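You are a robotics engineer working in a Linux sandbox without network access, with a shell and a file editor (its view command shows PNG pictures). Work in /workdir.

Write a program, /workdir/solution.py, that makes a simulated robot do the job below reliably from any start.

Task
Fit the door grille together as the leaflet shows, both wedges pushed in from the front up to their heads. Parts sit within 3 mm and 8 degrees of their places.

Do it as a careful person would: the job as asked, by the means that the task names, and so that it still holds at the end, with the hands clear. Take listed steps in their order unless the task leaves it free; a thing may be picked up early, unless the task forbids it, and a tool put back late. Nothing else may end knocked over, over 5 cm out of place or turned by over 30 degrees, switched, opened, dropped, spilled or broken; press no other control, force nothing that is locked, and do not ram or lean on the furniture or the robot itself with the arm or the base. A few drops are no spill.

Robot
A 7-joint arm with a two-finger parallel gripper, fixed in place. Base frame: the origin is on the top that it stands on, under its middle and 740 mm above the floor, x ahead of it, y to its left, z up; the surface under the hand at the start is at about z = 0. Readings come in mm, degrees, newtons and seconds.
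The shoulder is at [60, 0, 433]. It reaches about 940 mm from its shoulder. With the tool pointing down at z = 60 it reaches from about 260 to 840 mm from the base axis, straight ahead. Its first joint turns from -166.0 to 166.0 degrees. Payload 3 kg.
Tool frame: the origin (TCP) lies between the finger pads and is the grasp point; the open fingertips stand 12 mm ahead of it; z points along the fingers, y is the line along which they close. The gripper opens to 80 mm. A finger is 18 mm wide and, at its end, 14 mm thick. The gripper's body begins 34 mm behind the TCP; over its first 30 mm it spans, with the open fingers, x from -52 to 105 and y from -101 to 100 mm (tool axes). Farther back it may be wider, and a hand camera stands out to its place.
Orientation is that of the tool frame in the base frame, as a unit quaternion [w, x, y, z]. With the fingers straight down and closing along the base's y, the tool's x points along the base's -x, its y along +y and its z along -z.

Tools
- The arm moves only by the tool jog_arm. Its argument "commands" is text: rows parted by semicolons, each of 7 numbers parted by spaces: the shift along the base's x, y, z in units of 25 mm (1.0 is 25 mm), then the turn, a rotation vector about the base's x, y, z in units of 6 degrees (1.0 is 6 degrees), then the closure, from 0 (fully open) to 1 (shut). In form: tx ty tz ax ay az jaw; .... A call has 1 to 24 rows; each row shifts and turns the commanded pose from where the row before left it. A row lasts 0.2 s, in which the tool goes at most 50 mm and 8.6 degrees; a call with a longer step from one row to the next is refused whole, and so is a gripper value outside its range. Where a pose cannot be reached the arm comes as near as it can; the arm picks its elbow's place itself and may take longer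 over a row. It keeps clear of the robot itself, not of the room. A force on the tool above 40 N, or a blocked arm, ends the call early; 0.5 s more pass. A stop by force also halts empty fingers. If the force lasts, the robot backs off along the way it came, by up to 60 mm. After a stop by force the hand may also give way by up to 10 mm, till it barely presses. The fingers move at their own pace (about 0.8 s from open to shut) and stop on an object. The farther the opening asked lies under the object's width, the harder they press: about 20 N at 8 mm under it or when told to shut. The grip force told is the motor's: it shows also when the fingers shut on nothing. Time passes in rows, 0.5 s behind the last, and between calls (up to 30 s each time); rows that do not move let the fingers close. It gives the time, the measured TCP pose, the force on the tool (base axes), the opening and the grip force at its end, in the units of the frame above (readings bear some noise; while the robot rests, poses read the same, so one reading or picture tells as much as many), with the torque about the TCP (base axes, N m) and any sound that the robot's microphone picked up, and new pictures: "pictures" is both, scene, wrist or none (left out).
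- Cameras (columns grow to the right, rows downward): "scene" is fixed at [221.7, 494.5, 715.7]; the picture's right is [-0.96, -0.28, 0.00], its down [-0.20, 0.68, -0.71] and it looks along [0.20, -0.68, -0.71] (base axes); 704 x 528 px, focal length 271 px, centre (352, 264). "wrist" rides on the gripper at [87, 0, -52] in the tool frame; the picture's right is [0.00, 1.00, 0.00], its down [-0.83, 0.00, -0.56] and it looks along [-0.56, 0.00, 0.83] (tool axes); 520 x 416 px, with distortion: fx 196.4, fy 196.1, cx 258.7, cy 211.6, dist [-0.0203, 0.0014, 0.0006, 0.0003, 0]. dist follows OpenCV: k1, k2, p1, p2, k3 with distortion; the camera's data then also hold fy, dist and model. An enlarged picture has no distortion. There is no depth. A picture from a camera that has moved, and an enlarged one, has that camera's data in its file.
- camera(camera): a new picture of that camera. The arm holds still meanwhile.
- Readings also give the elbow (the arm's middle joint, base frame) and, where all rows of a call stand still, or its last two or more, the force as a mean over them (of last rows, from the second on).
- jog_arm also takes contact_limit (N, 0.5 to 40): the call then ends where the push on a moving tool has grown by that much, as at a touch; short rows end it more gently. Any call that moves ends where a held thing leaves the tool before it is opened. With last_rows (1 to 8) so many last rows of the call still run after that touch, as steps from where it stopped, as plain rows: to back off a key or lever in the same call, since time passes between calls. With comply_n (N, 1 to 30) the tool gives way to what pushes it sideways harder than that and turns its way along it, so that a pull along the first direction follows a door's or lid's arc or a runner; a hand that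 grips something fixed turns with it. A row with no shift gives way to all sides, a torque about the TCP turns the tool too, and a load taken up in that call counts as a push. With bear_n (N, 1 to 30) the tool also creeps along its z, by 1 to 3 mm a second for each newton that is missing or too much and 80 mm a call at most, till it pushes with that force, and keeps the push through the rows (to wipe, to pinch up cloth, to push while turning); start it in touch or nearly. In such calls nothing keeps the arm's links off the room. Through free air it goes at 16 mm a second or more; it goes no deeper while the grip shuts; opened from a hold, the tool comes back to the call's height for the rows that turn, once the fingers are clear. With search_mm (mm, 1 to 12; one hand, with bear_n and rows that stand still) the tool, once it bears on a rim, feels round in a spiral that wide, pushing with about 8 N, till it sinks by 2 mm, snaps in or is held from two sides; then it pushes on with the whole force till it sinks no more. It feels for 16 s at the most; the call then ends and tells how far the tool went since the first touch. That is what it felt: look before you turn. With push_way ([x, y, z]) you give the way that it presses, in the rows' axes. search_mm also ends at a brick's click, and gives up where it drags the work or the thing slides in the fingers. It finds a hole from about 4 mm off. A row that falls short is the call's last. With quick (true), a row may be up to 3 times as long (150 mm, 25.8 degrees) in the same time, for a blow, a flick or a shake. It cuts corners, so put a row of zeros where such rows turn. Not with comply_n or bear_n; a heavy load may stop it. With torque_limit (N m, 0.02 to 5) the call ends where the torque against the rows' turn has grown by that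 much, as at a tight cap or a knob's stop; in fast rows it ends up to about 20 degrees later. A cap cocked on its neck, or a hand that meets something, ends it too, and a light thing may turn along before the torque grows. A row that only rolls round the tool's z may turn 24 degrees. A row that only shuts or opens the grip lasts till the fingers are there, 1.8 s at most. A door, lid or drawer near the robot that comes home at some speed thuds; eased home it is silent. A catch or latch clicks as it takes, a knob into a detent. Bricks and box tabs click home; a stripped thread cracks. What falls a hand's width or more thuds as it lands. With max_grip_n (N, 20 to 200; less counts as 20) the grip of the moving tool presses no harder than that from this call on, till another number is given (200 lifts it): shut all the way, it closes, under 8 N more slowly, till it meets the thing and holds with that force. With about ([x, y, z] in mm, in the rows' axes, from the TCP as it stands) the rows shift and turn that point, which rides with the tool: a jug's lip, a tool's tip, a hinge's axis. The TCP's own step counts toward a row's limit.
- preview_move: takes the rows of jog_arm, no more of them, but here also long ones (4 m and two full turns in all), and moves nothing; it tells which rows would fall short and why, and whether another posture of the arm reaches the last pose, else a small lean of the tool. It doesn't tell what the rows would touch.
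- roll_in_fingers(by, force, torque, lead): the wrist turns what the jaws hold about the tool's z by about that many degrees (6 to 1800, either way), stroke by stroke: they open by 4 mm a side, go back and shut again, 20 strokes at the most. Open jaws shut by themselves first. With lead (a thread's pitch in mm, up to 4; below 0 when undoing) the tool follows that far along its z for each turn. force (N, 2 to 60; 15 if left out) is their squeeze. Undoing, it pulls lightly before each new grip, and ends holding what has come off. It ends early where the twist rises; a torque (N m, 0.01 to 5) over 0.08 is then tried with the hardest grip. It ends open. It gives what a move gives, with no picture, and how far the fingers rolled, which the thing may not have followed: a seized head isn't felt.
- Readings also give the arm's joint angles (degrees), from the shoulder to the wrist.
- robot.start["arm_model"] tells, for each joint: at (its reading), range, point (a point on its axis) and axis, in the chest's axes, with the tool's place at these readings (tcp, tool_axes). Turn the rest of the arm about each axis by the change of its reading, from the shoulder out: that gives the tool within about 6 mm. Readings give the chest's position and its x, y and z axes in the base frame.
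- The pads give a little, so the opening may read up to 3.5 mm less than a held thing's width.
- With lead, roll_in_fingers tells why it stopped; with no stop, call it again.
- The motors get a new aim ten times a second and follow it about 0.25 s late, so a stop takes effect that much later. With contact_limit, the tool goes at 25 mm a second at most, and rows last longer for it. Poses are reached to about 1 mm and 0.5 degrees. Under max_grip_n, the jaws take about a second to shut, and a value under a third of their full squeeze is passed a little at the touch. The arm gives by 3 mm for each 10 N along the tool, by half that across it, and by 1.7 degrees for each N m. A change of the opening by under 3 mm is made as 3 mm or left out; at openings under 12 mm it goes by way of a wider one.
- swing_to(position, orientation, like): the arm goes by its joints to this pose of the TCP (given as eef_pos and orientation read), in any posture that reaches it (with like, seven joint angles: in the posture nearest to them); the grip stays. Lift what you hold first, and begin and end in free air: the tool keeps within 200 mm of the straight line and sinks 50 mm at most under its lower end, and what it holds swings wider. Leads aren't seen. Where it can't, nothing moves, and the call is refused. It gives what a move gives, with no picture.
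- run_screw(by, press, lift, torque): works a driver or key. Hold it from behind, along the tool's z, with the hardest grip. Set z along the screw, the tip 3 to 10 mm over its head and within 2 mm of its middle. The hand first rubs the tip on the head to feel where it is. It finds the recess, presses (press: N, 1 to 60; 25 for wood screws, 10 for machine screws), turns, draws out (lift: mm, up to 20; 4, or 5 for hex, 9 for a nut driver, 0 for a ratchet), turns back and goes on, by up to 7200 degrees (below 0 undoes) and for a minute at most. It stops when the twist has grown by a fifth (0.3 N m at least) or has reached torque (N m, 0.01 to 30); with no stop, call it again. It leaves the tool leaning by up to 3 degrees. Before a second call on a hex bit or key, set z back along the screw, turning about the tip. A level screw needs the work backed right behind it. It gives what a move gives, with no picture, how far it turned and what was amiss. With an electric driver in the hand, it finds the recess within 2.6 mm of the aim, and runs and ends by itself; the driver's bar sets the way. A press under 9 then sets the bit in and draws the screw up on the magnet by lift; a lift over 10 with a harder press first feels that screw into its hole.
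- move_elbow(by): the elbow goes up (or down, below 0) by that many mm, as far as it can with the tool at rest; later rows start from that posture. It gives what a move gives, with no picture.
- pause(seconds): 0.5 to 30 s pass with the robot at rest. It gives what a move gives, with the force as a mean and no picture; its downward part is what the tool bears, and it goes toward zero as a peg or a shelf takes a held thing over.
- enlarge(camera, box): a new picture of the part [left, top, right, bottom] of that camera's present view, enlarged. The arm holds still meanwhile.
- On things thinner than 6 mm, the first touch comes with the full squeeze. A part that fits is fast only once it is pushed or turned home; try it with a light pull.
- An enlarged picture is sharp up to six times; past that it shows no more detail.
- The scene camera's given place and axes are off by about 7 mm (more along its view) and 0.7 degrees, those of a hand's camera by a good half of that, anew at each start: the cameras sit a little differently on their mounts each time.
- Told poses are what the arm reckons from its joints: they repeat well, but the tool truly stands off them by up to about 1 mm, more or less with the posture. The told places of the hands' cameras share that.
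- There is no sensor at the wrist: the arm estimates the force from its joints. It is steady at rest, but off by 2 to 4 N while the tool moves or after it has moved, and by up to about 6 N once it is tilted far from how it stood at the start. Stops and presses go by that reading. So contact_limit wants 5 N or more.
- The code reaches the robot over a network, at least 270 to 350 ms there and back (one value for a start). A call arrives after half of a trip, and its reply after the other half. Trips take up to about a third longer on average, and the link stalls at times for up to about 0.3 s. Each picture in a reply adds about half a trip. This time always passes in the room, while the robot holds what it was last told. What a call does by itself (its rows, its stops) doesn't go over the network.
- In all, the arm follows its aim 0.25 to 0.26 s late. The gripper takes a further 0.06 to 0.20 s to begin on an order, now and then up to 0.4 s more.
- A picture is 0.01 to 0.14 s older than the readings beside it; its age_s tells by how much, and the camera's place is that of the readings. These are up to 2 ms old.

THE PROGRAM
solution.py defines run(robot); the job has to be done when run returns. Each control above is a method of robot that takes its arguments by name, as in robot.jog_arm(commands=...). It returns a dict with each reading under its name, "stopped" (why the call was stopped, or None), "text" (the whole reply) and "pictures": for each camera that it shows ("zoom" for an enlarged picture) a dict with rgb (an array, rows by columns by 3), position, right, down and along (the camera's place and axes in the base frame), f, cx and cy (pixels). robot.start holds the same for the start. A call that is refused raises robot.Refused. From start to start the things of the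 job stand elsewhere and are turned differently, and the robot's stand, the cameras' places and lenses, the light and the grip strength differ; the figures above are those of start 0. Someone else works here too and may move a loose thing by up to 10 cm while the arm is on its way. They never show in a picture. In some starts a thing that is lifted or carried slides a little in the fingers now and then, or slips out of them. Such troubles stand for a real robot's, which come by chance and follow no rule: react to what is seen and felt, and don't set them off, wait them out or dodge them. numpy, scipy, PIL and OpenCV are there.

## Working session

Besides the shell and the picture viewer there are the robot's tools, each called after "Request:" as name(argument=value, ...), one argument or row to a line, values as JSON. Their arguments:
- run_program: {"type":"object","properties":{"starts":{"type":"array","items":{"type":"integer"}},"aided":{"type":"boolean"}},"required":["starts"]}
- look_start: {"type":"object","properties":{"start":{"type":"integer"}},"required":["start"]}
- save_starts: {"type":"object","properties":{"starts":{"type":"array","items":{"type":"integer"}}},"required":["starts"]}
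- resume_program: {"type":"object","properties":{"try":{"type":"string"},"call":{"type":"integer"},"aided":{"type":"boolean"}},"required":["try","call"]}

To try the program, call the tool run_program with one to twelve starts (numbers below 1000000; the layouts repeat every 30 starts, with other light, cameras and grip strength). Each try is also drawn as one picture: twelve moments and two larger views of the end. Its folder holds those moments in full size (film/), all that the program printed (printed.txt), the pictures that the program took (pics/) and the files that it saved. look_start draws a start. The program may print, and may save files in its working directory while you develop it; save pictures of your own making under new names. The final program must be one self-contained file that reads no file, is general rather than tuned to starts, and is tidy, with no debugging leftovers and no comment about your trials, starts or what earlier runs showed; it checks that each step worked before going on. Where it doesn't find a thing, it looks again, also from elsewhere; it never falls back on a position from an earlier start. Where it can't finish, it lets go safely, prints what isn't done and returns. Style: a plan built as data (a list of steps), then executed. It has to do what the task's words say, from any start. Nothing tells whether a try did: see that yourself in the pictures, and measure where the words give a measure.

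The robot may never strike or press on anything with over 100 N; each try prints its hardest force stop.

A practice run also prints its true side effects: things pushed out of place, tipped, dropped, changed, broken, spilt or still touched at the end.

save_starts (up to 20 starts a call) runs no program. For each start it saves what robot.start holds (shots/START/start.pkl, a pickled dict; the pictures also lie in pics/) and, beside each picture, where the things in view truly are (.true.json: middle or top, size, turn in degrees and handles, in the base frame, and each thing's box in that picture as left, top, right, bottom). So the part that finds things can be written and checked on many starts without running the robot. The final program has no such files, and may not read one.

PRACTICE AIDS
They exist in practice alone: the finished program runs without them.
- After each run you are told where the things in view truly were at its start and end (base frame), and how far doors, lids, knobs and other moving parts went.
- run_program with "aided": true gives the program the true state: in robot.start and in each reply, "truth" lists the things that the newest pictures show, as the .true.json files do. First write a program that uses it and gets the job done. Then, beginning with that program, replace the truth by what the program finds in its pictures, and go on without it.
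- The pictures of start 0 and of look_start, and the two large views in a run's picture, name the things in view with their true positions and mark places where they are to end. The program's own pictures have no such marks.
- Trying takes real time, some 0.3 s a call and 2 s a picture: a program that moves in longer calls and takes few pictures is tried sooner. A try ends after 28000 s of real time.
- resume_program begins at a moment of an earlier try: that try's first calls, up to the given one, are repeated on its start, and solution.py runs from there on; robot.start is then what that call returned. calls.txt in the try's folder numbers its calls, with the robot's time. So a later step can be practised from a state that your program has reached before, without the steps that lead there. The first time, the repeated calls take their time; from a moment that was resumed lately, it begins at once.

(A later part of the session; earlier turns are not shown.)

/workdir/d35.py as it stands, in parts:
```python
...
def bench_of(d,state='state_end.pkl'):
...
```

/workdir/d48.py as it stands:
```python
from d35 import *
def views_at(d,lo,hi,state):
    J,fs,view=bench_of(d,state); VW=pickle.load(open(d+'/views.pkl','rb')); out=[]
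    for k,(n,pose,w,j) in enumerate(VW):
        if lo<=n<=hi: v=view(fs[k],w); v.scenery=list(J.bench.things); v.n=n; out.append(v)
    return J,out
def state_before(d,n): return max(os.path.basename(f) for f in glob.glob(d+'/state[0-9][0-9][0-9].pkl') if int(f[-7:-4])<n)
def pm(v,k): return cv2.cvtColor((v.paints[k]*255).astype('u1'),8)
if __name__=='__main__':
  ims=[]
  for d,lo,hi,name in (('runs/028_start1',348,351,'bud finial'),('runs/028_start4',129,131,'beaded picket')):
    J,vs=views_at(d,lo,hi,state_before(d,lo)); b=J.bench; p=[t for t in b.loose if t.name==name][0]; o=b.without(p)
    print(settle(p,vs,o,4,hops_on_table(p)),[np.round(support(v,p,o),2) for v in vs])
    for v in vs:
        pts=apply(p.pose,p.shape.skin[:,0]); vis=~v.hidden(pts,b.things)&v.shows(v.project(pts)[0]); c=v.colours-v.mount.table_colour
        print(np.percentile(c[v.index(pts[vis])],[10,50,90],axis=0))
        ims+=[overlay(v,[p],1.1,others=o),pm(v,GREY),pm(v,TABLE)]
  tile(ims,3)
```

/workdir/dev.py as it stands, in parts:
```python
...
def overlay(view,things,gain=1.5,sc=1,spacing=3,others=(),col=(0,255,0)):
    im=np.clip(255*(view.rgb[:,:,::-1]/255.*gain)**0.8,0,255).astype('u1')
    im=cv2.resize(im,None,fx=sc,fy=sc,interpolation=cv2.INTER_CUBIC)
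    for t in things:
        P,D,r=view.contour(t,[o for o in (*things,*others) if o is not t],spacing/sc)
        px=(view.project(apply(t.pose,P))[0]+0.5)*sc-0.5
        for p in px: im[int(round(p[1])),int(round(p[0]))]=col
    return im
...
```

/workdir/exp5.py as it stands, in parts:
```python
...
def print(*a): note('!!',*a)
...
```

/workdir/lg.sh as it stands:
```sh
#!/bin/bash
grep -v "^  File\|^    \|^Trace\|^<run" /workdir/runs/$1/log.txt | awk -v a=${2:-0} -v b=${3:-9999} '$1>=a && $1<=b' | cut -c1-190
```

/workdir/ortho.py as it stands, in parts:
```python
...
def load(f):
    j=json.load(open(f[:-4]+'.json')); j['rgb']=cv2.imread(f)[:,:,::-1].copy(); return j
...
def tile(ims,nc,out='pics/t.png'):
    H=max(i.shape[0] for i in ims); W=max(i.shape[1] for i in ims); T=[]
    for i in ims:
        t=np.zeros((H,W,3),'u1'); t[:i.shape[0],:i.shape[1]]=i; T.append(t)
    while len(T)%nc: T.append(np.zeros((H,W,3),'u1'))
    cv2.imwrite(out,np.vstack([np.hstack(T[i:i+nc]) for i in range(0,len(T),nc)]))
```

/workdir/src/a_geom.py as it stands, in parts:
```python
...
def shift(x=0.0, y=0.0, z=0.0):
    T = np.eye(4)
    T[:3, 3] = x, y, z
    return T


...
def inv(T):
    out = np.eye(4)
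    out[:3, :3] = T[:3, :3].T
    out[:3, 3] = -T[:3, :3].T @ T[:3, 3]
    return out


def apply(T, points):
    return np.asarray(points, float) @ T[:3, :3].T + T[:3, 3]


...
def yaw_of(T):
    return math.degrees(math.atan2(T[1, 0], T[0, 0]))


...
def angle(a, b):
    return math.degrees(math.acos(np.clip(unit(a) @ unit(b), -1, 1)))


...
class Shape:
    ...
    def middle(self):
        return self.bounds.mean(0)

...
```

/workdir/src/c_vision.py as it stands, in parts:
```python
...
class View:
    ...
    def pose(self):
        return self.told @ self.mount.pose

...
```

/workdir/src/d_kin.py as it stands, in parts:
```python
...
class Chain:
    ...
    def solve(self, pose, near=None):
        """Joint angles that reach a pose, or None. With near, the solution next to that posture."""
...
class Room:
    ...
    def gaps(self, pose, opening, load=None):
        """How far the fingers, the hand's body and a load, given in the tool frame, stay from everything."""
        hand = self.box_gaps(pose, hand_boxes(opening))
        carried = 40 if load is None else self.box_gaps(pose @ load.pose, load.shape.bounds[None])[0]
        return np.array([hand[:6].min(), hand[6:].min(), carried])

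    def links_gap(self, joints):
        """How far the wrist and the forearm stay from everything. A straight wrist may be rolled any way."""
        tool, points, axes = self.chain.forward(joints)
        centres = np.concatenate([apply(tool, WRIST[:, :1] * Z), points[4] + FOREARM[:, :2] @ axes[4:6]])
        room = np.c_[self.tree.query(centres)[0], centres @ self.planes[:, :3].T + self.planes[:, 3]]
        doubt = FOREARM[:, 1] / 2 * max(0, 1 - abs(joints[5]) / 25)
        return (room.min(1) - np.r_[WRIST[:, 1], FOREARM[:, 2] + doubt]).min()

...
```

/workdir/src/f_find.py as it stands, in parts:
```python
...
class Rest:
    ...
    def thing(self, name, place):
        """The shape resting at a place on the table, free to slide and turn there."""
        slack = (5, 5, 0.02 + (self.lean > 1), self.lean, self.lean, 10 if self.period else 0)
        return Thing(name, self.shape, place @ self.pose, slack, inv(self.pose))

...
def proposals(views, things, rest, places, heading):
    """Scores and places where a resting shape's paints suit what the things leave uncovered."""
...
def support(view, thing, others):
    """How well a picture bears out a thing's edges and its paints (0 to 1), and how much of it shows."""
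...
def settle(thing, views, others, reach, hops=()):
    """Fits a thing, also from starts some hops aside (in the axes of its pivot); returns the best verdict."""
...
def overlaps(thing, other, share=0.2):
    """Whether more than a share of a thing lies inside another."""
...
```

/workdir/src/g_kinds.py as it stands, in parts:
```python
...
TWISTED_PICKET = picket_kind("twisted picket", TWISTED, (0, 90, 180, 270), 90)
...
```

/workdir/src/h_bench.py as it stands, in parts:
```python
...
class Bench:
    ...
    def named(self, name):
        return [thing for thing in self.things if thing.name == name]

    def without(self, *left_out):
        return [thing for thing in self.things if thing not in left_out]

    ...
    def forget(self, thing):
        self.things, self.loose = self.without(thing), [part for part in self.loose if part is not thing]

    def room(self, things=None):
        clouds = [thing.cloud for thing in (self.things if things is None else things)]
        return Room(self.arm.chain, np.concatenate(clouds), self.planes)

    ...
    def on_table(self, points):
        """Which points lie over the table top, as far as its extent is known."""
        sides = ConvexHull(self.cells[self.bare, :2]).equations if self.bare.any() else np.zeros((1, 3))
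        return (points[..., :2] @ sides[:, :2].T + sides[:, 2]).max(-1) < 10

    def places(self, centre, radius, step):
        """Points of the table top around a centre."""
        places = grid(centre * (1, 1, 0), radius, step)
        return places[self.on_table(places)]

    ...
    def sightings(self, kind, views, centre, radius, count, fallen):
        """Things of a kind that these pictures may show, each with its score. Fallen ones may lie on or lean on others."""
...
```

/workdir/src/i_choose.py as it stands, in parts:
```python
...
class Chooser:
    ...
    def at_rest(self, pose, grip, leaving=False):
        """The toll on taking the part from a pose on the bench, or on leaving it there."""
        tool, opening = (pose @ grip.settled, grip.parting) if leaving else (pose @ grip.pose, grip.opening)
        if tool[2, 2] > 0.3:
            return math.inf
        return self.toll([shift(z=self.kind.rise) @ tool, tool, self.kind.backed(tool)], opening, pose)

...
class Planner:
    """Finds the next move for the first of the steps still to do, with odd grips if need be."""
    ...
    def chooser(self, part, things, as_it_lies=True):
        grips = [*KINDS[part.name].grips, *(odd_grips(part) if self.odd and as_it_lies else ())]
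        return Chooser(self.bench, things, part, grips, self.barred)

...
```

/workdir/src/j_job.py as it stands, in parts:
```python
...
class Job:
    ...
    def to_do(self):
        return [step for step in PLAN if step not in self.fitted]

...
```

```bash
cd /workdir && export OMP_NUM_THREADS=1 OPENBLAS_NUM_THREADS=1 && cat dev.py | head -50 && cat > d60.py <<'EOF'
from d48 import *
import sys,time
d='runs/033_start15'; J,vs=views_at(d,81,89,'state080.pkl'); b=J.bench
print([ (t.name,t.middle.round()) for t in b.things if 'pick' in t.name])
kind=TWISTED_PICKET
for v in vs: v.scenery=None
for xy in ((815,10),):
  for rest in kind.rests:
    t=rest.thing(kind.name,shift(*xy)); print([np.round(support(v,t,b.things),2) for v in vs]); print(settle(t,vs[:2],b.things,3),t.middle)
t0=time.time()
for sc,th in b.sightings(kind,vs[:2],b.arm.pose[:3,3]*(1,1,0),233,1,True): print(round(sc,2),th.middle.round(),round(angle(th.pose[:3,2],Z)))
print(time.time()-t0)
print(b.on_table(np.array([[815,10,0.],[830,10,0],[850,10,0],[880,10,0]])))
tile([overlay(v,[t],1.1) for v in vs],2)
EOF
python d60.py
```

```text
import json,glob,sys,pickle,time,os
for _f in sorted(glob.glob('/workdir/src/*.py')): exec(compile(open(_f).read(),_f,'exec'))
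from ortho import load,tile,ortho
np.set_printoptions(precision=2,suppress=True,linewidth=180)
def overlay(view,things,gain=1.5,sc=1,spacing=3,others=(),col=(0,255,0)):
    im=np.clip(255*(view.rgb[:,:,::-1]/255.*gain)**0.8,0,255).astype('u1')
    im=cv2.resize(im,None,fx=sc,fy=sc,interpolation=cv2.INTER_CUBIC)
    for t in things:
        P,D,r=view.contour(t,[o for o in (*things,*others) if o is not t],spacing/sc)
        px=(view.project(apply(t.pose,P))[0]+0.5)*sc-0.5
        for p in px: im[int(round(p[1])),int(round(p[0]))]=col
    return im
def label(im,s):
    cv2.putText(im,str(s),(5,18),0,0.55,(0,255,255),1); return im
SH={'twisted picket':TWISTED,'beaded picket':BEADED,'slotted rail':SLOTTED,'cap rail':CAP,'copper ring':RING,'brass wedge':WEDGE,'ball finial':BALL,'bud finial':BUD,'leaflet':LEAFLET}
def truth(s):
    T=json.load(open(f'/workdir/shots/{s%30}/pics/000_scene.true.json'))['things']
    out=[]
    for t in T:
        if t['name'] in SH:
            sh=SH[t['name']]; p=shift(*t['centre'][:2],t['centre'][2]-sh.bounds[1,2]/2)@turn(Z,t['yaw'])
            if t['name']=='slotted rail' and t['tilt']>20: p=shift(*t['centre'])@turn(Z,t['yaw'])@turn(X,-t['tilt'])@shift(z=-4)
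            out.append(Thing(t['name'],sh,p))
    b=[t for t in out if t.name=='beaded picket'][0]; F=shift(z=-8)@b.pose@shift(235,-35)
    if not any(t.name=='leaflet' for t in out): out.append(Thing('leaflet',LEAFLET,F@shift(-100,287)))
    return [Thing('frame',FRAME,F),Thing('rack',RACK,F@shift(-290,35)),Thing('tray',TRAY,F@shift(-280,-95)),Thing('rest',REST,F@shift(0,-131))]+out
DATA={int(d.split('start')[1]):d for d in glob.glob('/workdir/runs/01[12]_start*')}
def views_of(s,mount):
    d=DATA[s]; log,F=pickle.load(open(d+'/log.pkl','rb')); out=[]
    for f in sorted(glob.glob(d+'/pics/*.png')):
        if '000_' in f: continue
        v=View(load(f),mount); v.name=os.path.basename(f)[:-4]
        k=min(range(len(log)),key=lambda i:np.abs(log[i][1]-v.told).sum()+1e-6*i)
        v.tool=log[k][0]; v.width=log[k][3]; v.hand=[Thing('hand',hand_shape(v.width),v.tool)]; out.append(v)
    return outTraceback (most recent call last):
  File "/workdir/d60.py", line 3, in <module>
    d='runs/033_start15'; J,vs=views_at(d,81,89,'state080.pkl'); b=J.bench
                               ~~~~~~~~^^^^^^^^^^^^^^^^^^^^^^^^
  File "/workdir/d48.py", line 3, in views_at
    J,fs,view=bench_of(d,state); VW=pickle.load(open(d+'/views.pkl','rb')); out=[]
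              ~~~~~~~~^^^^^^^^^
  File "/workdir/d35.py", line 4, in bench_of
    W=pickle.load(open(f'{d}/{state}','rb')); m=Mount((1,)*6,W['mount'],W['colour']); cam=untwist(np.median(W['cam'],0))
                  ~~~~^^^^^^^^^^^^^^^^^^^^^
FileNotFoundError: [Errno 2] No such file or directory: 'runs/033_start15/state080.pkl'
```

View /workdir/pics/t.png

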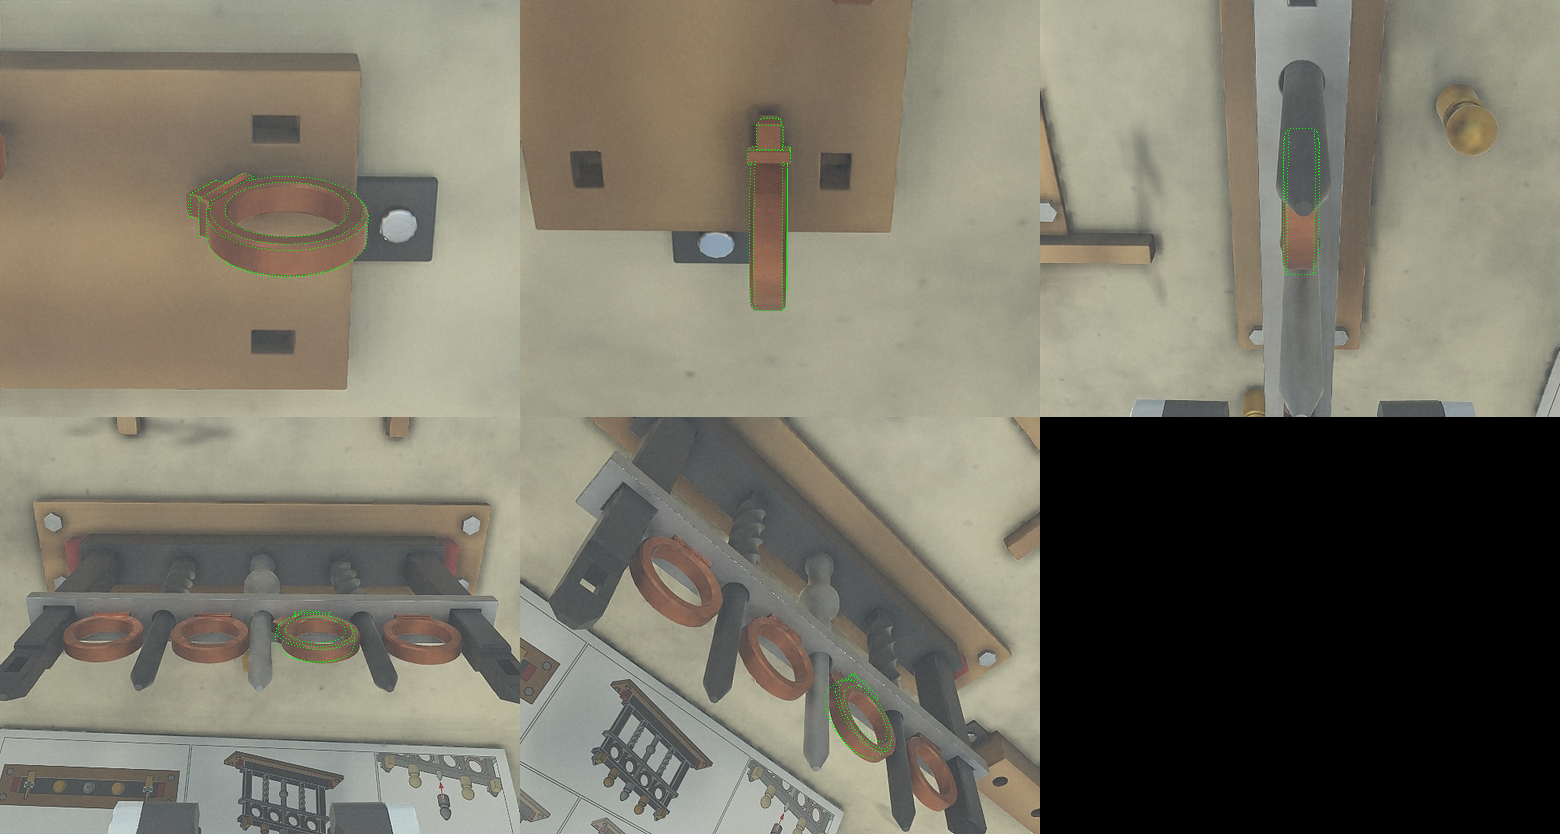

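```bash
cd /workdir && export OMP_NUM_THREADS=1 OPENBLAS_NUM_THREADS=1 && ls runs/033_start15/*.pkl && cat > d60.py <<'EOF'
from d48 import *
import sys,time
d='runs/033_start15'; J,vs=views_at(d,81,89,'state_end.pkl'); b=J.bench
print([ (t.name,t.middle.round()) for t in b.things if 'pick' in t.name])
b.things=[t for t in b.things if t.name!='twisted picket']
kind=TWISTED_PICKET
b.things.append(kind.rests[0].thing(kind.name,shift(760.5,9)))
for v in vs: v.scenery=None
for xy in ((815,10),):
  for rest in kind.rests:
    t=rest.thing(kind.name,shift(*xy)); print([np.round(support(v,t,b.things),2) for v in vs]); print(settle(t,vs[:2],b.things,3),t.middle)
t0=time.time()
for sc,th in b.sightings(kind,vs[:2],np.array([815,10,0]),233,1,True): print(round(sc,2),th.middle.round(),round(angle(th.pose[:3,2],Z)))
print(time.time()-t0)
print(b.on_table(np.array([[815,10,0.],[830,10,0],[850,10,0],[880,10,0]])))
tile([overlay(v,[t],1.1) for v in vs],2)
EOF
python d60.py
```

```text
runs/033_start15/state045.pkl
runs/033_start15/state158.pkl
runs/033_start15/state166.pkl
runs/033_start15/state168.pkl
runs/033_start15/state170.pkl
runs/033_start15/state172.pkl
runs/033_start15/state174.pkl
runs/033_start15/state176.pkl
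runs/033_start15/state178.pkl
runs/033_start15/state_end.pkl
runs/033_start15/views.pkl
[('beaded picket', array([706.,  10.,  95.])), ('picket rack', array([760.,   9.,  15.])), ('twisted picket', array([520.,  44.,  99.])), ('twisted picket', array([-32., 187.,  26.]))]
[array([0.56, 0.89, 0.92]), array([0.56, 0.84, 0.93]), array([0.51, 0.84, 0.92]), array([0.42, 0.91, 0.92])]
0.4945060092344697 [814.83   9.74  95.  ]
0.42 [815.  10.  96.] 0
0.18 [815. -81.  15.] 100
0.2 [684. 136.  95.] 0
9.34637451171875
[ True  True  True False]
```

View /workdir/pics/t.png

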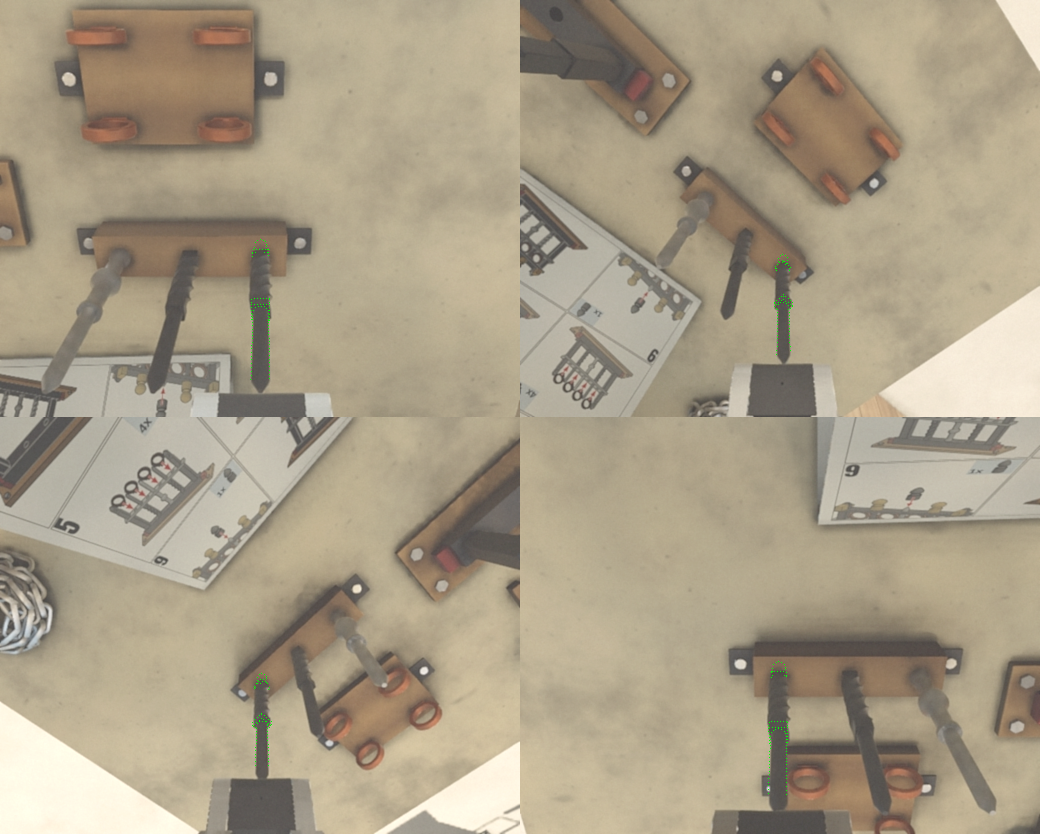

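```bash
cd /workdir && export OMP_NUM_THREADS=1 OPENBLAS_NUM_THREADS=1 && cat > d60.py <<'EOF'
from d48 import *
import sys,time
d='runs/033_start15'; J,vs=views_at(d,81,89,'state045.pkl'); b=J.bench
VW=pickle.load(open(d+'/views.pkl','rb')); print([(n,w) for n,p,w,j in VW if 70<n<90])
p=[t for t in b.things if t.name=='twisted picket' and t.middle[0]>800][0]; b.forget(p)
kind=TWISTED_PICKET
for v in vs: v.scenery=None
c=np.array([815,10,0.])
for dx in (0,1,2,3,5):
  print(dx)
  for sc,th in b.sightings(kind,vs[:2],c+dx,233.3,1,True): print(round(sc,2),th.middle.round(),round(angle(th.pose[:3,2],Z)),[o.name for o in b.things if overlaps(th,o,0.2) or overlaps(o,th)])
rest=kind.rests[0]
for k,(paint,place) in enumerate(proposals(vs[:2],b.things,rest,b.places(c,233,rest.step),yaw_of(b.base))):
    th=rest.thing(kind.name,place); print(k,round(paint,2),place[:2,3],[o.name for o in b.things if overlaps(th,o)])
    if k>8: break
EOF
python d60.py
```

```text
[(73, 26.0), (74, 26.0), (83, 0.0), (85, 0.0), (87, 0.0), (89, 0.0)]
0
0.14 [815. -94.  15.] 82 []
0.15 [815. -51.  26.] 105 []
0.14 [813. -66.  27.] 107 []
1
0.2 [681. 136.  95.] 1 []
0.18 [815. -81.  15.] 101 []
0.15 [813. -68.  15.] 94 []
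2
0.15 [813. -70.   7.] 90 []
0.16 [815. -52.  26.] 103 []
0.14 [812. -46.  15.] 83 []
3
0.22 [684. 136.  92.] 1 []
0.17 [815. -52.   7.] 90 []
0.15 [815. -75.   7.] 90 []
5
0.15 [815. -52.  26.] 103 []
0.13 [814.  23.  95.] 0 []
0.14 [812. -46.  16.] 83 []
0 0.6 [794.5  29.5] []
1 0.53 [812.   14.5] []
2 0.47 [679.5 134.5] []
3 0.5 [804.5  22. ] []
4 0.46 [814.5  37. ] []
5 0.34 [679.5 144.5] []
6 0.41 [814.5  27. ] []
7 0.31 [767.  57.] []
8 0.28 [677.  62.] []
9 0.27 [754.5 -43. ] []
```

```bash
cd /workdir && export OMP_NUM_THREADS=1 OPENBLAS_NUM_THREADS=1 && cat src/d_kin.py && python - <<'EOF'
import pickle,numpy as np
np.set_printoptions(precision=0,suppress=True,linewidth=200)
VW=pickle.load(open('runs/033_start14/views.pkl','rb'))
for n,p,w,j in VW:
    if n>120: print(n,p[:3,3],(p[:3,2]*100),j)
EOF
sed -n 160,182p runs/033_start14/calls.txt | cut -c1-200
```

```text
# ---------------------------------------------------------------------------
# The arm's joints
# ---------------------------------------------------------------------------

DOWN = np.diag([-1.0, 1.0, -1.0, 1.0])      # fingers straight down, camera towards the base's -x
WRIST = np.array([(-125, 52), (-165, 55), (-215, 56)])      # balls round the arm: place on the tool's z, radius
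FOREARM = np.array([(0, 0, 58), (0, 45, 62), (0, 85, 62), (-60, 85, 52), (-120, 75, 52), (-70, 10, 52),
                    (-170, 35, 62), (-230, 0, 66), (-300, 0, 66)])  # places along joints 5 and 6, radius


class Chain:
    """Forward and inverse kinematics, with the upper arm and the forearm rolled as little as may be."""

    STIFF = np.array([0, 0, 4, 0, 1, 0, 0])

    def __init__(self, start):
        model = start["arm_model"]
        chest = shift(*start["chest position"])
        chest[:3, :3] = np.transpose(start["chest axes"])
        tool = shift(*model["tcp"])
        tool[:3, :3] = Rotation.from_matrix(np.transpose(model["tool_axes"])).as_matrix()
        self.tool = chest @ tool
        self.at = np.array(model["at"], float)
        self.points = apply(chest, model["point"])
        self.axes = unit(np.array(model["axis"], float) @ chest[:3, :3].T)
        self.cross = np.array([np.cross(np.eye(3), axis) for axis in self.axes])
        self.low, self.high = np.transpose(model["range"]) + [[8, 5, 8, 34, 8, 8, 10], [-8, -5, -8, -2, -8, -8, -10]]

    def forward(self, joints):
        """The tool's pose, and a point on each joint's axis with its direction."""
        change = np.radians(joints - self.at)[:, None, None]
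        turns = np.eye(3) + np.sin(change) * self.cross + (1 - np.cos(change)) * (self.cross @ self.cross)
        T, step, points, axes = np.eye(4), np.eye(4), np.empty((7, 3)), np.empty((7, 3))
        for i, (R, point, axis) in enumerate(zip(turns, self.points, self.axes)):
            points[i], axes[i] = T[:3, :3] @ point + T[:3, 3], T[:3, :3] @ axis
            step[:3, :3], step[:3, 3] = R, point - R @ point
            T = T @ step
        return T @ self.tool, points, axes

    def solve(self, pose, near=None):
        """Joint angles that reach a pose, or None. With near, the solution next to that posture."""
        if near is None:
            wrist = apply(pose, [0, 0, -200]) - self.points[0]
            joints = np.array([math.degrees(math.atan2(wrist[1], wrist[0])), 15, 0, 120, 0, 45, 0])
            left = inv(self.forward(joints)[0]) @ pose
            joints[6] = math.degrees(math.atan2(left[1, 0] - left[0, 1], left[0, 0] + left[1, 1]))
        else:
            joints = np.array(near, float)
        for _ in range(30):
            tool, points, axes = self.forward(joints)
            miss = np.r_[(pose - tool)[:3, 3] / 300, Rotation.from_matrix((pose @ tool.T)[:3, :3]
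                         - np.outer(pose[:3, 3], tool[:3, 3])).as_rotvec()]
            J = np.c_[np.cross(axes, tool[:3, 3] - points) / 300, axes].T
            u, gains, v = np.linalg.svd(J)
            step = np.degrees((miss @ u * gains / (gains ** 2 + 1e-4)) @ v[:6])
            step -= v[6] * (v[6] @ (self.STIFF * (joints + step))) / (v[6] @ (self.STIFF * v[6]) + 0.2)
            if np.abs(miss).max() < 2e-4 and np.abs(step).max() < 0.3:
                if near is None:
                    joints[6] = (joints[6] - self.low[6] + 20) % 360 + self.low[6] - 20
                return joints if ((joints >= self.low) & (joints <= self.high)).all() else None
            joints += step * min(1, 30 / np.abs(step).max())
        return None


@cache
def hand_boxes(opening):
    """The hand as boxes in the tool frame: lower and upper corners."""
    w = opening / 2
    fingers = [[(-9, w, -7), (9, w + 14.5, 12)], [(-10.5, w, -20), (10.5, w + 20, -7)],
               [(-11, w, -34), (11, w + 26, -20)]]
    mirrored = [[(low[0], -high[1], low[2]), (high[0], -low[1], high[2])] for low, high in fingers]
    body = [[(-23, -104, -100), (23, 104, -32)], [(-31, -100, -102), (31, 100, -55)],
            [(-53, -28, -92), (0, 28, -47)], [(87, -21, -80), (112, 21, -39)],
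            [(69, -21, -90), (100, 21, -51)], [(0, -12, -108), (90, 12, -66)], [(-26, -95, -145), (26, 95, -100)]]
    return np.array(fingers + mirrored + body, float)


def hand_shape(opening):
    shape = Shape()
    for low, high in hand_boxes(opening)[:7]:
        shape.box(*(high - low + 1)[:2], low[2], high[2] + 0.5, DARK, *((high + low) / 2)[:2], edged=False)
    return shape


def box_gaps(columns, boxes):
    """For each box, how far it stays from the nearest of some points, given as columns (40 mm at most)."""
    low, high = boxes.transpose(1, 2, 0)[..., None].astype(np.float32, order="C")
    columns = columns.compress(((columns > low.min(1) - 40) & (columns < high.max(1) + 40)).all(0), 1)
    outside = np.abs(columns[:, None] - (low + high) / 2) - (high - low) / 2
    return (np.sqrt((np.maximum(outside, 0) ** 2).sum(0)) + np.minimum(outside.max(0), 0)).min(1, initial=40)


def between(a, b, spacing):
    """Poses along the straight way from a to b."""
    way = way_between(a, b)
    count = math.ceil((apart(a, b) * (1, 2)).max() / spacing) + 1
    return [shift(*(a[:3, 3] + k * way[:3])) @ turn(way[3:], k) @ shift(*-a[:3, 3]) @ a
            for k in np.linspace(0, 1, count)]


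class Room:
    """Everything the arm has to keep off: points on things, and planes such as the table top."""

    LEAST = np.array([0.5, 0.5, 1.0])       # gaps that the fingers, the hand's body and a load must keep

    def __init__(self, chain, cloud, planes):
        self.chain, self.cloud, self.tree, self.planes = chain, cloud, cKDTree(cloud), np.array(planes, float)
        self.columns = np.vstack([cloud.T, np.ones(len(cloud))]).astype(np.float32, order="C")

    def box_gaps(self, pose, boxes):
        normals, offsets = self.planes[:, :3], self.planes[:, 3]
        to_planes = (apply(pose, boxes.mean(1)) @ normals.T + offsets
                     - (boxes[:, 1] - boxes[:, 0]) / 2 @ np.abs(normals @ pose[:3, :3]).T)
        return np.minimum(box_gaps(inv(pose)[:3].astype(np.float32) @ self.columns, boxes), to_planes.min(1))

    def gaps(self, pose, opening, load=None):
        """How far the fingers, the hand's body and a load, given in the tool frame, stay from everything."""
        hand = self.box_gaps(pose, hand_boxes(opening))
        carried = 40 if load is None else self.box_gaps(pose @ load.pose, load.shape.bounds[None])[0]
        return np.array([hand[:6].min(), hand[6:].min(), carried])

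    def links_gap(self, joints):
        """How far the wrist and the forearm stay from everything. A straight wrist may be rolled any way."""
        tool, points, axes = self.chain.forward(joints)
        centres = np.concatenate([apply(tool, WRIST[:, :1] * Z), points[4] + FOREARM[:, :2] @ axes[4:6]])
        room = np.c_[self.tree.query(centres)[0], centres @ self.planes[:, :3].T + self.planes[:, 3]]
        doubt = FOREARM[:, 1] / 2 * max(0, 1 - abs(joints[5]) / 25)
        return (room.min(1) - np.r_[WRIST[:, 1], FOREARM[:, 2] + doubt]).min()

    def toll(self, poses, opening, load=None, least=LEAST, joints=None):
        """How awkward it is to pass through these poses in straight lines: infinite where it can't be done."""
        if any((self.gaps(pose, opening, load) < least).any() for pose in poses):
            return math.inf
        passed = [pose for a, b in pairwise([poses[0], *poses]) for pose in between(a, b, 12)[1:]]
        gaps, bend = np.min([self.gaps(pose, opening, load) for pose in (poses[0], *passed)], 0), 0.0
        if (gaps < least).any():
            return math.inf
        for pose in poses:
            before, joints = joints, self.chain.solve(pose, joints)
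            if joints is None or (gap := self.links_gap(joints)) < 0:
                return math.inf
            bend = max(bend, abs(joints[4]) - 50, 2 * abs(joints[2]) - 50, 60 - 4 * gap,
                       0 if before is None else 2 * np.abs(joints - before).max() - 50)
        return ((3, 14) - gaps[:2]).clip(0) @ (0.3, 0.2) + ((1, 4) - gaps[:2]).clip(0) @ (6, 2) + bend / 15

    def swing_is_free(self, first, last, opening, load=None, leeway=0):
        """Whether the joints can go straight from one posture to the other."""
        path = np.linspace(first, last, int((np.abs(last - first) * (4, 4, 4, 4, 2, 2, 1)).max() / 9) + 2)
        margins = 16 - leeway + 14 * np.sin(np.linspace(0, np.pi, len(path))) * min(1, len(path) / 12)
        return all(self.gaps(self.chain.forward(joints)[0], opening, load).min() >= margin
                   and self.links_gap(joints) >= 5 - leeway for joints, margin in zip(path, margins))
122 [433. 467. 315.] [-10.  11. -99.] [ 50.  16.   0. 116.  12.  48.  87.]
124 [402. 395. 315.] [-15.  -0. -99.] [ 44.   7.   3. 126.   8.  53.  43.]
126 [699. 289. 202.] [  0.  16. -99.] [ 22.  41.   2.  94.  11.  42. 105.]
128 [640. 311. 186.] [  7.  -8. -99.] [ 31.  37.  -2. 103.  -7.  38.  80.]
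130 [503. 292. 315.] [ -0. -15. -99.] [ 32.   8.   4. 125. -10.  52. -48.]
132 [606. 393. 314.] [ 16.  -0. -99.] [  37.   25.   -0.  104.   -8.   44. -138.]
134 [542. 283. 186.] [  7.  -8. -99.] [ 34.  25.  -3. 126. -10.  28.  86.]
136 [540. 165. 186.] [  7.   7. -99.] [ 16.  18.   3. 139.   5.  17. -31.]
138 [421. 642. 315.] [-11.  11. -99.] [ 58.  39.   1.  79.   9.  60. 100.]
140 [223. 445. 314.] [-11.  11. -99.] [ 62.  -4.   6. 143.  14.  38. 102.]
142 [ 97. 354. 278.] [  0. -11. -99.] [  85.  -14.   -0.  159.   -1.   41. -185.]
145 [229. -88. 272.] [-63. -62. -47.] [  5. -11.   2. 166. -33.  82. -15.]
147 [294. 166. 271.] [ -1. -88. -47.] [ 53.   6.   3. 145. -30.  87. -15.]
150 [620. 300. 277.] [ -8.  -8. -99.] [  25.   28.    4.  102.   -4.   56. -194.]
152 [691. 399. 330.] [  0.  37. -93.] [ 27.  36.   3.  86.  23.  50. 106.]
154 [491.   9. 351.] [ -0. -88. -47.] [ 21.   2.   2. 137. -55.  83. -38.]
157 [636. 217. 198.] [ 15.  -1. -99.] [  22.   29.   -2.  119.   -6.   24. -153.]
160 [598. 255. 198.] [  0.  15. -99.] [ 23.  27.   2. 120.  15.  30. 102.]
162 [392. 569. 315.] [-15.   0. -99.] [56. 28.  2. 95.  7. 61. 55.]
164 [193. 373. 314.] [-16.   0. -99.] [ 69. -14.  -1. 152.  12.  45.  60.]
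168 [-36. 274. 262.] [ 34. -46. -82.] [ 98.  -6.  16. 152.  -6.  68.  19.]
172 [  67. -249.  418.] [ 40.  39. -83.] [-99. -35.  -3. 153.  16.  91.  30.]
174 [ 129. -188.  351.] [ 63.  62. -47.] [-98. -22.  -4. 161.  29.  97.  22.]
175 [ 129. -188.  351.] [ 63.  62. -47.] [-98. -22.  -4. 161.  29.  97.  22.]
176 [ 129. -188.  351.] [ 63.  62. -47.] [-98. -22.  -4. 161.  29.  97.  22.]
177 [ 129. -188.  351.] [ 63.  62. -47.] [-98. -22.  -4. 161.  29.  97.  22.]
178 [ 129. -188.  351.] [ 63.  62. -47.] [-98. -22.  -4. 161.  29.  97.  22.]
179 [ 129. -188.  351.] [ 63.  62. -47.] [-98. -22.  -4. 161.  29.  97.  22.]
180 [ 129. -188.  351.] [ 63.  62. -47.] [-98. -22.  -4. 161.  29.  97.  22.]
181 [ 129. -188.  351.] [ 63.  62. -47.] [-98. -22.  -4. 161.  29.  97.  22.]
182 [ 129. -188.  351.] [ 63.  62. -47.] [-98. -22.  -4. 161.  29.  97.  22.]
183 [ 129. -188.  351.] [ 63.  62. -47.] [-98. -22.  -4. 161.  29.  97.  22.]
185 [230.  40. 271.] [-62.  63. -47.] [-16.  -9.  -0. 164.  26.  84.  12.]
189 [  67. -249.  419.] [ 40.  39. -83.] [-99. -35.  -4. 153.  16.  92.  30.]
193 [334. -24. 329.] [-56.  -0. -83.] [ -4. -17.  -0. 152.  -2.  80.  -2.]
196 [564. 101. 315.] [ 11. -11. -99.] [  16.    2.   -3.  136.  -12.   38. -113.]
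201 [762. 298. 314.] [ 11. -11. -99.] [  25.   44.   -0.   70.   -9.   62. -106.]
202 [762. 298. 314.] [ 11. -11. -99.] [  25.   44.   -0.   70.   -9.   62. -106.]
206 [763. 327. 330.] [  0.  38. -93.] [ 18.  43.   5.  72.  20.  58. 101.]
209 [661. 298. 315.] [-15.   0. -99.] [24. 32.  1. 88.  4. 68. 24.]
212 [763. 268. 330.] [ -1. -38. -93.] [ 27.  54.  -2.  49. -18.  87. -61.]
216 [792. 297. 329.] [ 37.  -0. -93.] [  23.   40.    1.   82.  -14.   39. -147.]
219 [422. 642. 315.] [-11.  11. -99.] [ 58.  39.   2.  79.   9.  60. 100.]
221 [223. 445. 315.] [-11.  11. -99.] [ 61.  -4.   7. 143.  14.  38. 102.]
223 [ 97. 355. 278.] [  1. -11. -99.] [  85.  -14.   -1.  159.   -2.   41. -184.]
226 [229. -87. 271.] [-63. -62. -47.] [  7. -11.   0. 166. -33.  82. -15.]
228 [294. 166. 271.] [ -1. -88. -47.] [ 52.   6.   4. 145. -30.  87. -15.]
231 [620. 300. 278.] [ -7.  -7. -99.] [  27.   28.    2.  102.   -3.   56. -194.]
233 [692. 399. 330.] [  0.  37. -93.] [ 27.  36.   3.  85.  23.  50. 106.]
235 [491.   9. 351.] [ -0. -88. -47.] [ 21.   2.   2. 137. -55.  82. -37.]
236 [491.   9. 351.] [ -0. -88. -47.] [ 21.   2.   2. 137. -55.  82. -37.]
238 [391. 569. 315.] [-15.   0. -99.] [56. 28.  3. 95.  7. 61. 55.]
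240 [192. 372. 315.] [-16.  -0. -99.] [ 67. -14.   1. 152.  12.  46.  59.]
244 [-38. 271. 262.] [ 35. -45. -82.] [118.  -6.  -3. 152.  -8.  68.  20.]
248 [  67. -250.  419.] [ 40.  39. -83.] [-99. -35.  -3. 153.  16.  92.  30.]
250 [ 129. -187.  351.] [ 63.  62. -47.] [-98. -22.  -5. 161.  28.  97.  22.]
251 [ 129. -188.  351.] [ 63.  62. -47.] [-98. -22.  -5. 161.  28.  97.  22.]
252 [ 129. -188.  351.] [ 63.  62. -47.] [-98. -22.  -5. 161.  28.  97.  22.]
253 [ 129. -188.  351.] [ 63.  62. -47.] [-98. -22.  -5. 161.  28.  97.  22.]
255 [  54. -418.  346.] [ 11.   0. -99.] [-88. -15.  -5. 149.   7.  47. -97.]
256 [  54. -418.  346.] [ 11.   0. -99.] [-88. -15.  -5. 149.   7.  47. -97.]
257 [  54. -418.  346.] [ 11.   0. -99.] [-88. -15.  -5. 149.   7.  47. -97.]
258 [  54. -418.  346.] [ 11.   0. -99.] [-88. -15.  -5. 149.   7.  47. -97.]
259 [  54. -418.  346.] [ 11.   0. -99.] [-88. -15.  -5. 149.   7.  47. -97.]
160 548.2 s enlarge
161 557.1 s swing_to
162 557.5 s enlarge
163 561.3 s swing_to
164 561.7 s enlarge
165 568.2 s jog_arm
166 569.2 s jog_arm
167 569.6 s enlarge
168 603.4 s jog_arm
169 611.0 s swing_to
170 612.2 s jog_arm
171 612.7 s enlarge
172 614.6 s swing_to
173 614.9 s enlarge
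174 645.5 s enlarge
175 676.0 s enlarge
176 676.7 s enlarge
177 707.3 s enlarge
178 737.8 s enlarge
179 768.4 s enlarge
180 798.9 s enlarge
181 829.5 s enlarge
182 860.2 s enlarge
```

View /workdir/runs/033_start14/film.png

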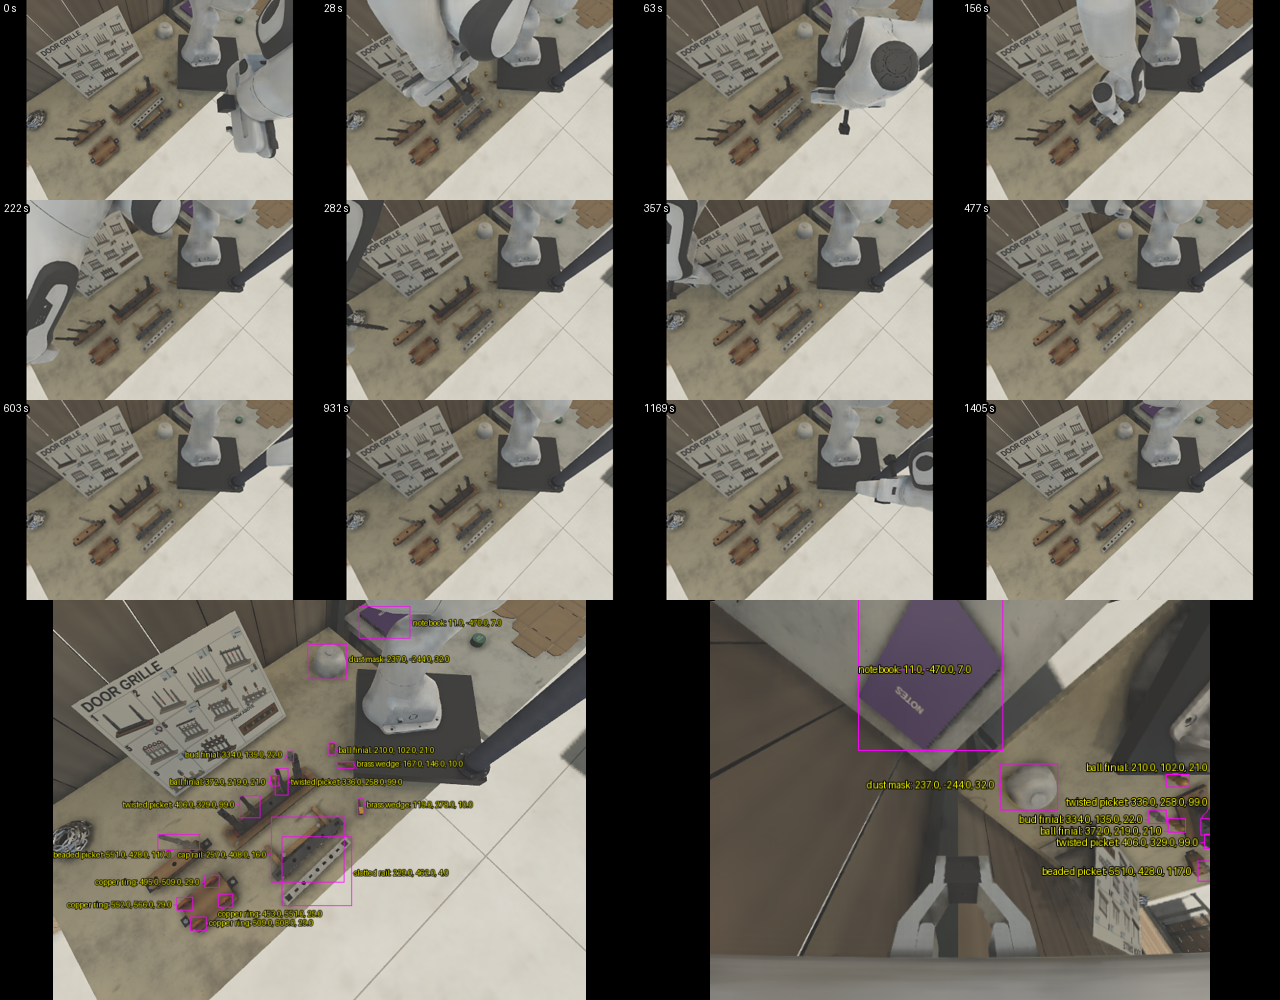

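```bash
cd /workdir && for d in runs/02[2-9]* runs/03*; do [ -f $d/log.txt ] && awk -v d=$(basename $d) '/TAKE/{t=$4" "$5; n=$1} /held thing left/{print d, t, "call", $1-n, $4,$5}' $d/log.txt; done; for s in 17 18 19; do echo == $s; ./lg.sh 033_start$s | grep -E "!!|INJECT|DRAG|makeshift|PHANTOM|REFUSED|left the tool" | cut -c1-130; done
```

```text
026_start5 brass wedge call 10 row 6:
026_start7 copper ring call 6 row 5:
030_start11 copper ring call 7 row 5:
030_start12 slotted rail call 12 row 8:
030_start12 brass wedge call 10 row 7:
030_start2 copper ring call 8 row 5:
030_start4 copper ring call 9 row 5:
030_start5 slotted rail call 11 row 4:
032_start5 slotted rail call 13 row 10:
033_start15 twisted picket call 10 row 4:
033_start15 twisted picket call 10 row 7:
== 17
97 223s INJECT twisted picket [-345 37 228]
99 226s !! right twisted picket: it has left the fingers
148 322s INJECT beaded picket [0.4 1.1 277]
293 589s INJECT cap rail [-1.6 -0.7 227]
325 653s TAKE brass wedge [230 -190 9.0] cost 16.6 tilt 42 makeshift to [383 -282]
336 680s INJECT brass wedge [175 -136 73]
338 683s !! right wedge: it has left the fingers
425 853s INJECT bud finial [-13 -31 319]
427 856s !! bud finial: it has left the fingers
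461 925s !! The grille is together.
== 18
124 317s INJECT twisted picket [-71 40 377]
126 321s !! right twisted picket: it has left the fingers
141 367s !! right twisted picket: it is no longer where it was
201 491s !! slotted rail: it is no longer where it was
208 504s !! slotted rail: it is no longer where it was
211 515s !! slotted rail: it is no longer where it was
214 519s !! slotted rail: it is no longer where it was
255 594s INJECT copper ring [-277 -70 157]
257 597s !! first ring: it has left the fingers
331 763s DRAG copper ring [-351 7.0 17] to [-307 -18 4.7] tool [-355 12 52] [-0.1 0.2 -1.0] cost 16
343 799s  examine copper ring PHANTOM [-307 -18 4.7] TRUE [21 -50 11] tilt 65/89
417 1099s DRAG copper ring [-357 5.5 15] to [-292 -32 17] tool [-358 9.0 50] [-0.1 0.3 -0.9] cost 11
429 1206s !! fourth ring: it is no longer where it was
432 1215s !! fourth ring: it is no longer where it was
440 1234s !! fourth ring: the fingers did not close on it
446 1248s !! fourth ring: it is no longer where it was
446 1248s TAKE copper ring [468 -645 5.0] cost 16.7 tilt 0 makeshift to [525 -428]
469 1303s INJECT copper ring [-171 -199 32]
471 1306s !! fourth ring: it has left the fingers
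521 1421s INJECT cap rail [-0.9 0.5 228]
544 1460s INJECT brass wedge [-101 -58 200]
557 1483s !! left wedge: the left wedge is not in its seat
566 1508s TAKE brass wedge [34 -159 9.0] cost 16.2 tilt 40 makeshift to [-177 -342]
608 1596s TAKE brass wedge [325 -487 11] cost 59.3 tilt 22 makeshift to [502 -441]
626 1635s TAKE brass wedge [498 -441 9.0] cost 51.0 tilt 0 makeshift to [470 -410]
648 1680s !! right wedge: it did not stay where it was set down
659 1702s INJECT brass wedge [-155 -170 144]
661 1705s !! right wedge: it has left the fingers
670 1734s TAKE brass wedge [393 -452 6.0] cost 48.5 tilt 0 makeshift to [474 -405]
687 1773s TAKE brass wedge [483 -403 6.0] cost 12.4 tilt 50 makeshift to [483 -422]
739 1868s INJECT ball finial [41 -40 356]
741 1871s !! left ball finial: it has left the fingers
772 1930s TAKE ball finial [120 -454 21] cost 11.5 tilt 35 makeshift to [-17 -382]
808 1993s INJECT ball finial [51 -0.4 204]
839 2044s !! The grille is together.
== 19
72 184s INJECT twisted picket [-290 35 296]
74 187s !! left twisted picket: it has left the fingers
203 437s INJECT copper ring [47 15 345]
205 440s !! first ring: it has left the fingers
253 545s INJECT copper ring [24 0.2 237]
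267 568s INJECT copper ring [-214 -86 149]
269 572s !! third ring: it has left the fingers
278 599s TAKE copper ring [416 -536 16] cost 11.8 tilt 25 makeshift to [524 -444]
286 624s !! third ring: it is no longer where it was
286 624s TAKE copper ring [426 -530 23] cost 11.4 tilt 18 makeshift to [478 -433]
290 641s !! third ring: it is no longer where it was
290 641s TAKE copper ring [421 -531 24] cost 11.3 tilt 14 makeshift to [478 -433]
308 686s !! third ring: it did not stay where it was set down
330 734s DRAG copper ring [42 126 4.8] to [35 113 4.7] tool [41 122 19] [-0.2 -0.3 -0.9] cost 42
345 772s DRAG copper ring [35 113 4.7] to [215 113 4.8] tool [38 110 19] [0.2 -0.3 -0.9] cost 19
357 822s DRAG copper ring [191 116 4.8] to [234 91 4.8] tool [189 112 19] [-0.2 -0.3 -0.9] cost 9
369 870s TAKE copper ring [-7.0 -344 5.0] cost 15.5 tilt 0 makeshift to [-162 -327]
492 1092s !! cap rail: it did not go into its seat
540 1173s INJECT brass wedge [37 -188 84]
542 1176s !! left wedge: it has left the fingers
612 1314s INJECT ball finial [-51 0.1 216]
627 1341s INJECT ball finial [-109 104 85]
629 1344s !! right ball finial: it has left the fingers
641 1369s TAKE ball finial [226 -555 10] cost 18.9 tilt 36 makeshift to [488 -423]
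694 1506s !! bud finial: there is no free way
721 1578s INJECT bud finial [98 -90 129]
723 1581s !! bud finial: it has left the fingers
732 1600s TAKE bud finial [182 -273 10] cost 14.3 tilt 0 makeshift to [463 -433]
743 1641s REFUSED swing_to it found no way there; nothing moved
777 1715s !! The grille is together.
```

```bash
cd /workdir && export OMP_NUM_THREADS=1 OPENBLAS_NUM_THREADS=1 && ls runs/033_start13/*.pkl | head -8 && cat > d61.py <<'EOF'
from d48 import *
d='runs/033_start13'; J,fs,view=bench_of(d,'state107.pkl'); b=J.bench; L=inv(b.base)
for t in b.things: print(t.name,apply(L,t.middle),round(yaw_of(L@t.pose)))
print(b.planes[1]@b.base)
lf=b.named('leaflet')[0]; print(apply(L,lf.corners))
p=[t for t in b.loose if t.name=='twisted picket'][0]; print((L@p.pose)[:3,2])
P=Planner(b,J.to_do(),[],True)
for dx,dy in ((0,0),(0,15),(-50,0),(-50,12),(-80,0),(-80,12),(-80,30),(-100,30),(-120,12)):
    q=replace(p,pose=b.base@shift(dx,dy,1.1)@L@p.pose); c=P.chooser(q,b.without(p)); res=Counter()
    for g in c.grips:
        tool=q.pose@g.pose
        if tool[2,2]>-0.5: continue
        gp=c.room.gaps(tool,g.opening); j=b.arm.chain.solve(tool)
        res[('F' if gp[0]<.5 else '')+('B' if gp[1]<.5 else '')+('K' if j is None else 'L' if c.room.links_gap(j)<0 else '')+('' if c.at_rest(q.pose,g)<1e9 else '.')]+=1
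    print(dx,dy,dict(res))
EOF
python d61.py
```

```text
runs/033_start13/state034.pkl
runs/033_start13/state055.pkl
runs/033_start13/state107.pkl
runs/033_start13/state124.pkl
runs/033_start13/state129.pkl
runs/033_start13/state143.pkl
runs/033_start13/state157.pkl
runs/033_start13/state172.pkl
stand [490.8    6.34 250.  ] 180
frame [ 0.03  0.09 96.59] 0
leaflet [-71.27 181.96 132.5 ] -7
cap rail [  -0.23 -161.58   15.97] 0
beaded picket [-235.44   34.58   95.  ] 0
copper ring [-320.01 -125.09   29.23] -1
brass wedge [ 266.55 -189.05    9.5 ] 5
bud finial [ 174.98 -194.19   22.  ] 0
copper ring [-319.7   -66.12   29.23] -178
ball finial [199.19  42.32  21.14] 0
copper ring [-240.82  -66.06   29.22] 3
brass wedge [ 175.08 -106.96    9.5 ] -14
ball finial [209.23 164.8   21.14] 0
copper ring [-240.05 -124.55   29.21] -4
picket rack [-289.87   34.54   14.98] 0
ring tray [-279.84  -95.47    7.  ] 0
rail rest [  -0.17 -128.53    6.  ] 0
slotted rail [ -61.65 -220.36    3.93] 180
twisted picket [-263.15   82.14    5.93] -82
twisted picket [-49.97  -0.17  99.02] 0
[ -0.    -1.     0.   303.09]
[[ 127.34   80.83   -0.62]
 [ 127.72   83.81   -0.61]
 [-288.94  136.62    0.17]
 [-289.32  133.65    0.16]
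 [ 146.4   227.3   264.83]
 [ 146.78  230.27  264.84]
 [-269.89  283.09  265.61]
 [-270.26  280.11  265.6 ]]
[ 1.   -0.03  0.01]
0 0 {'FBK.': 59, 'FBL.': 147, 'FB.': 7, 'FK.': 6}
0 15 {'FBK.': 59, 'FB.': 7, 'FBL.': 113, 'B.': 12, 'BL.': 20, 'FK.': 4, 'K.': 2, 'BK.': 2}
-50 0 {'FBK.': 56, 'FBL.': 134, 'FB.': 8, 'FL.': 9, 'FK.': 12}
-50 12 {'FBK.': 56, 'FBL.': 113, 'BL.': 25, 'FB.': 7, 'FL.': 2, 'L.': 4, 'FK.': 7, 'K.': 5}
-80 0 {'FBK.': 59, 'FBL.': 121, 'FL.': 9, 'FB.': 12, 'FK.': 11, 'K.': 7}
-80 12 {'FBK.': 59, 'FBL.': 103, 'FL.': 6, 'L.': 4, 'BL.': 21, 'FB.': 8, 'FK.': 9, 'K.': 9}
-80 30 {'FBK.': 68, 'FBL.': 101, 'FL.': 2, 'L.': 4, 'BL.': 23, 'FB.': 3, 'FK.': 9, 'K.': 9}
-100 30 {'FBK.': 66, 'FBL.': 96, 'FK.': 11, 'K.': 13, 'L.': 14, 'F.': 6, 'BL.': 9, 'FL.': 4}
-120 12 {'FBK.': 62, 'FBL.': 90, 'FK.': 20, 'FL.': 13, 'K.': 13, 'L.': 16, 'BL.': 5}
```

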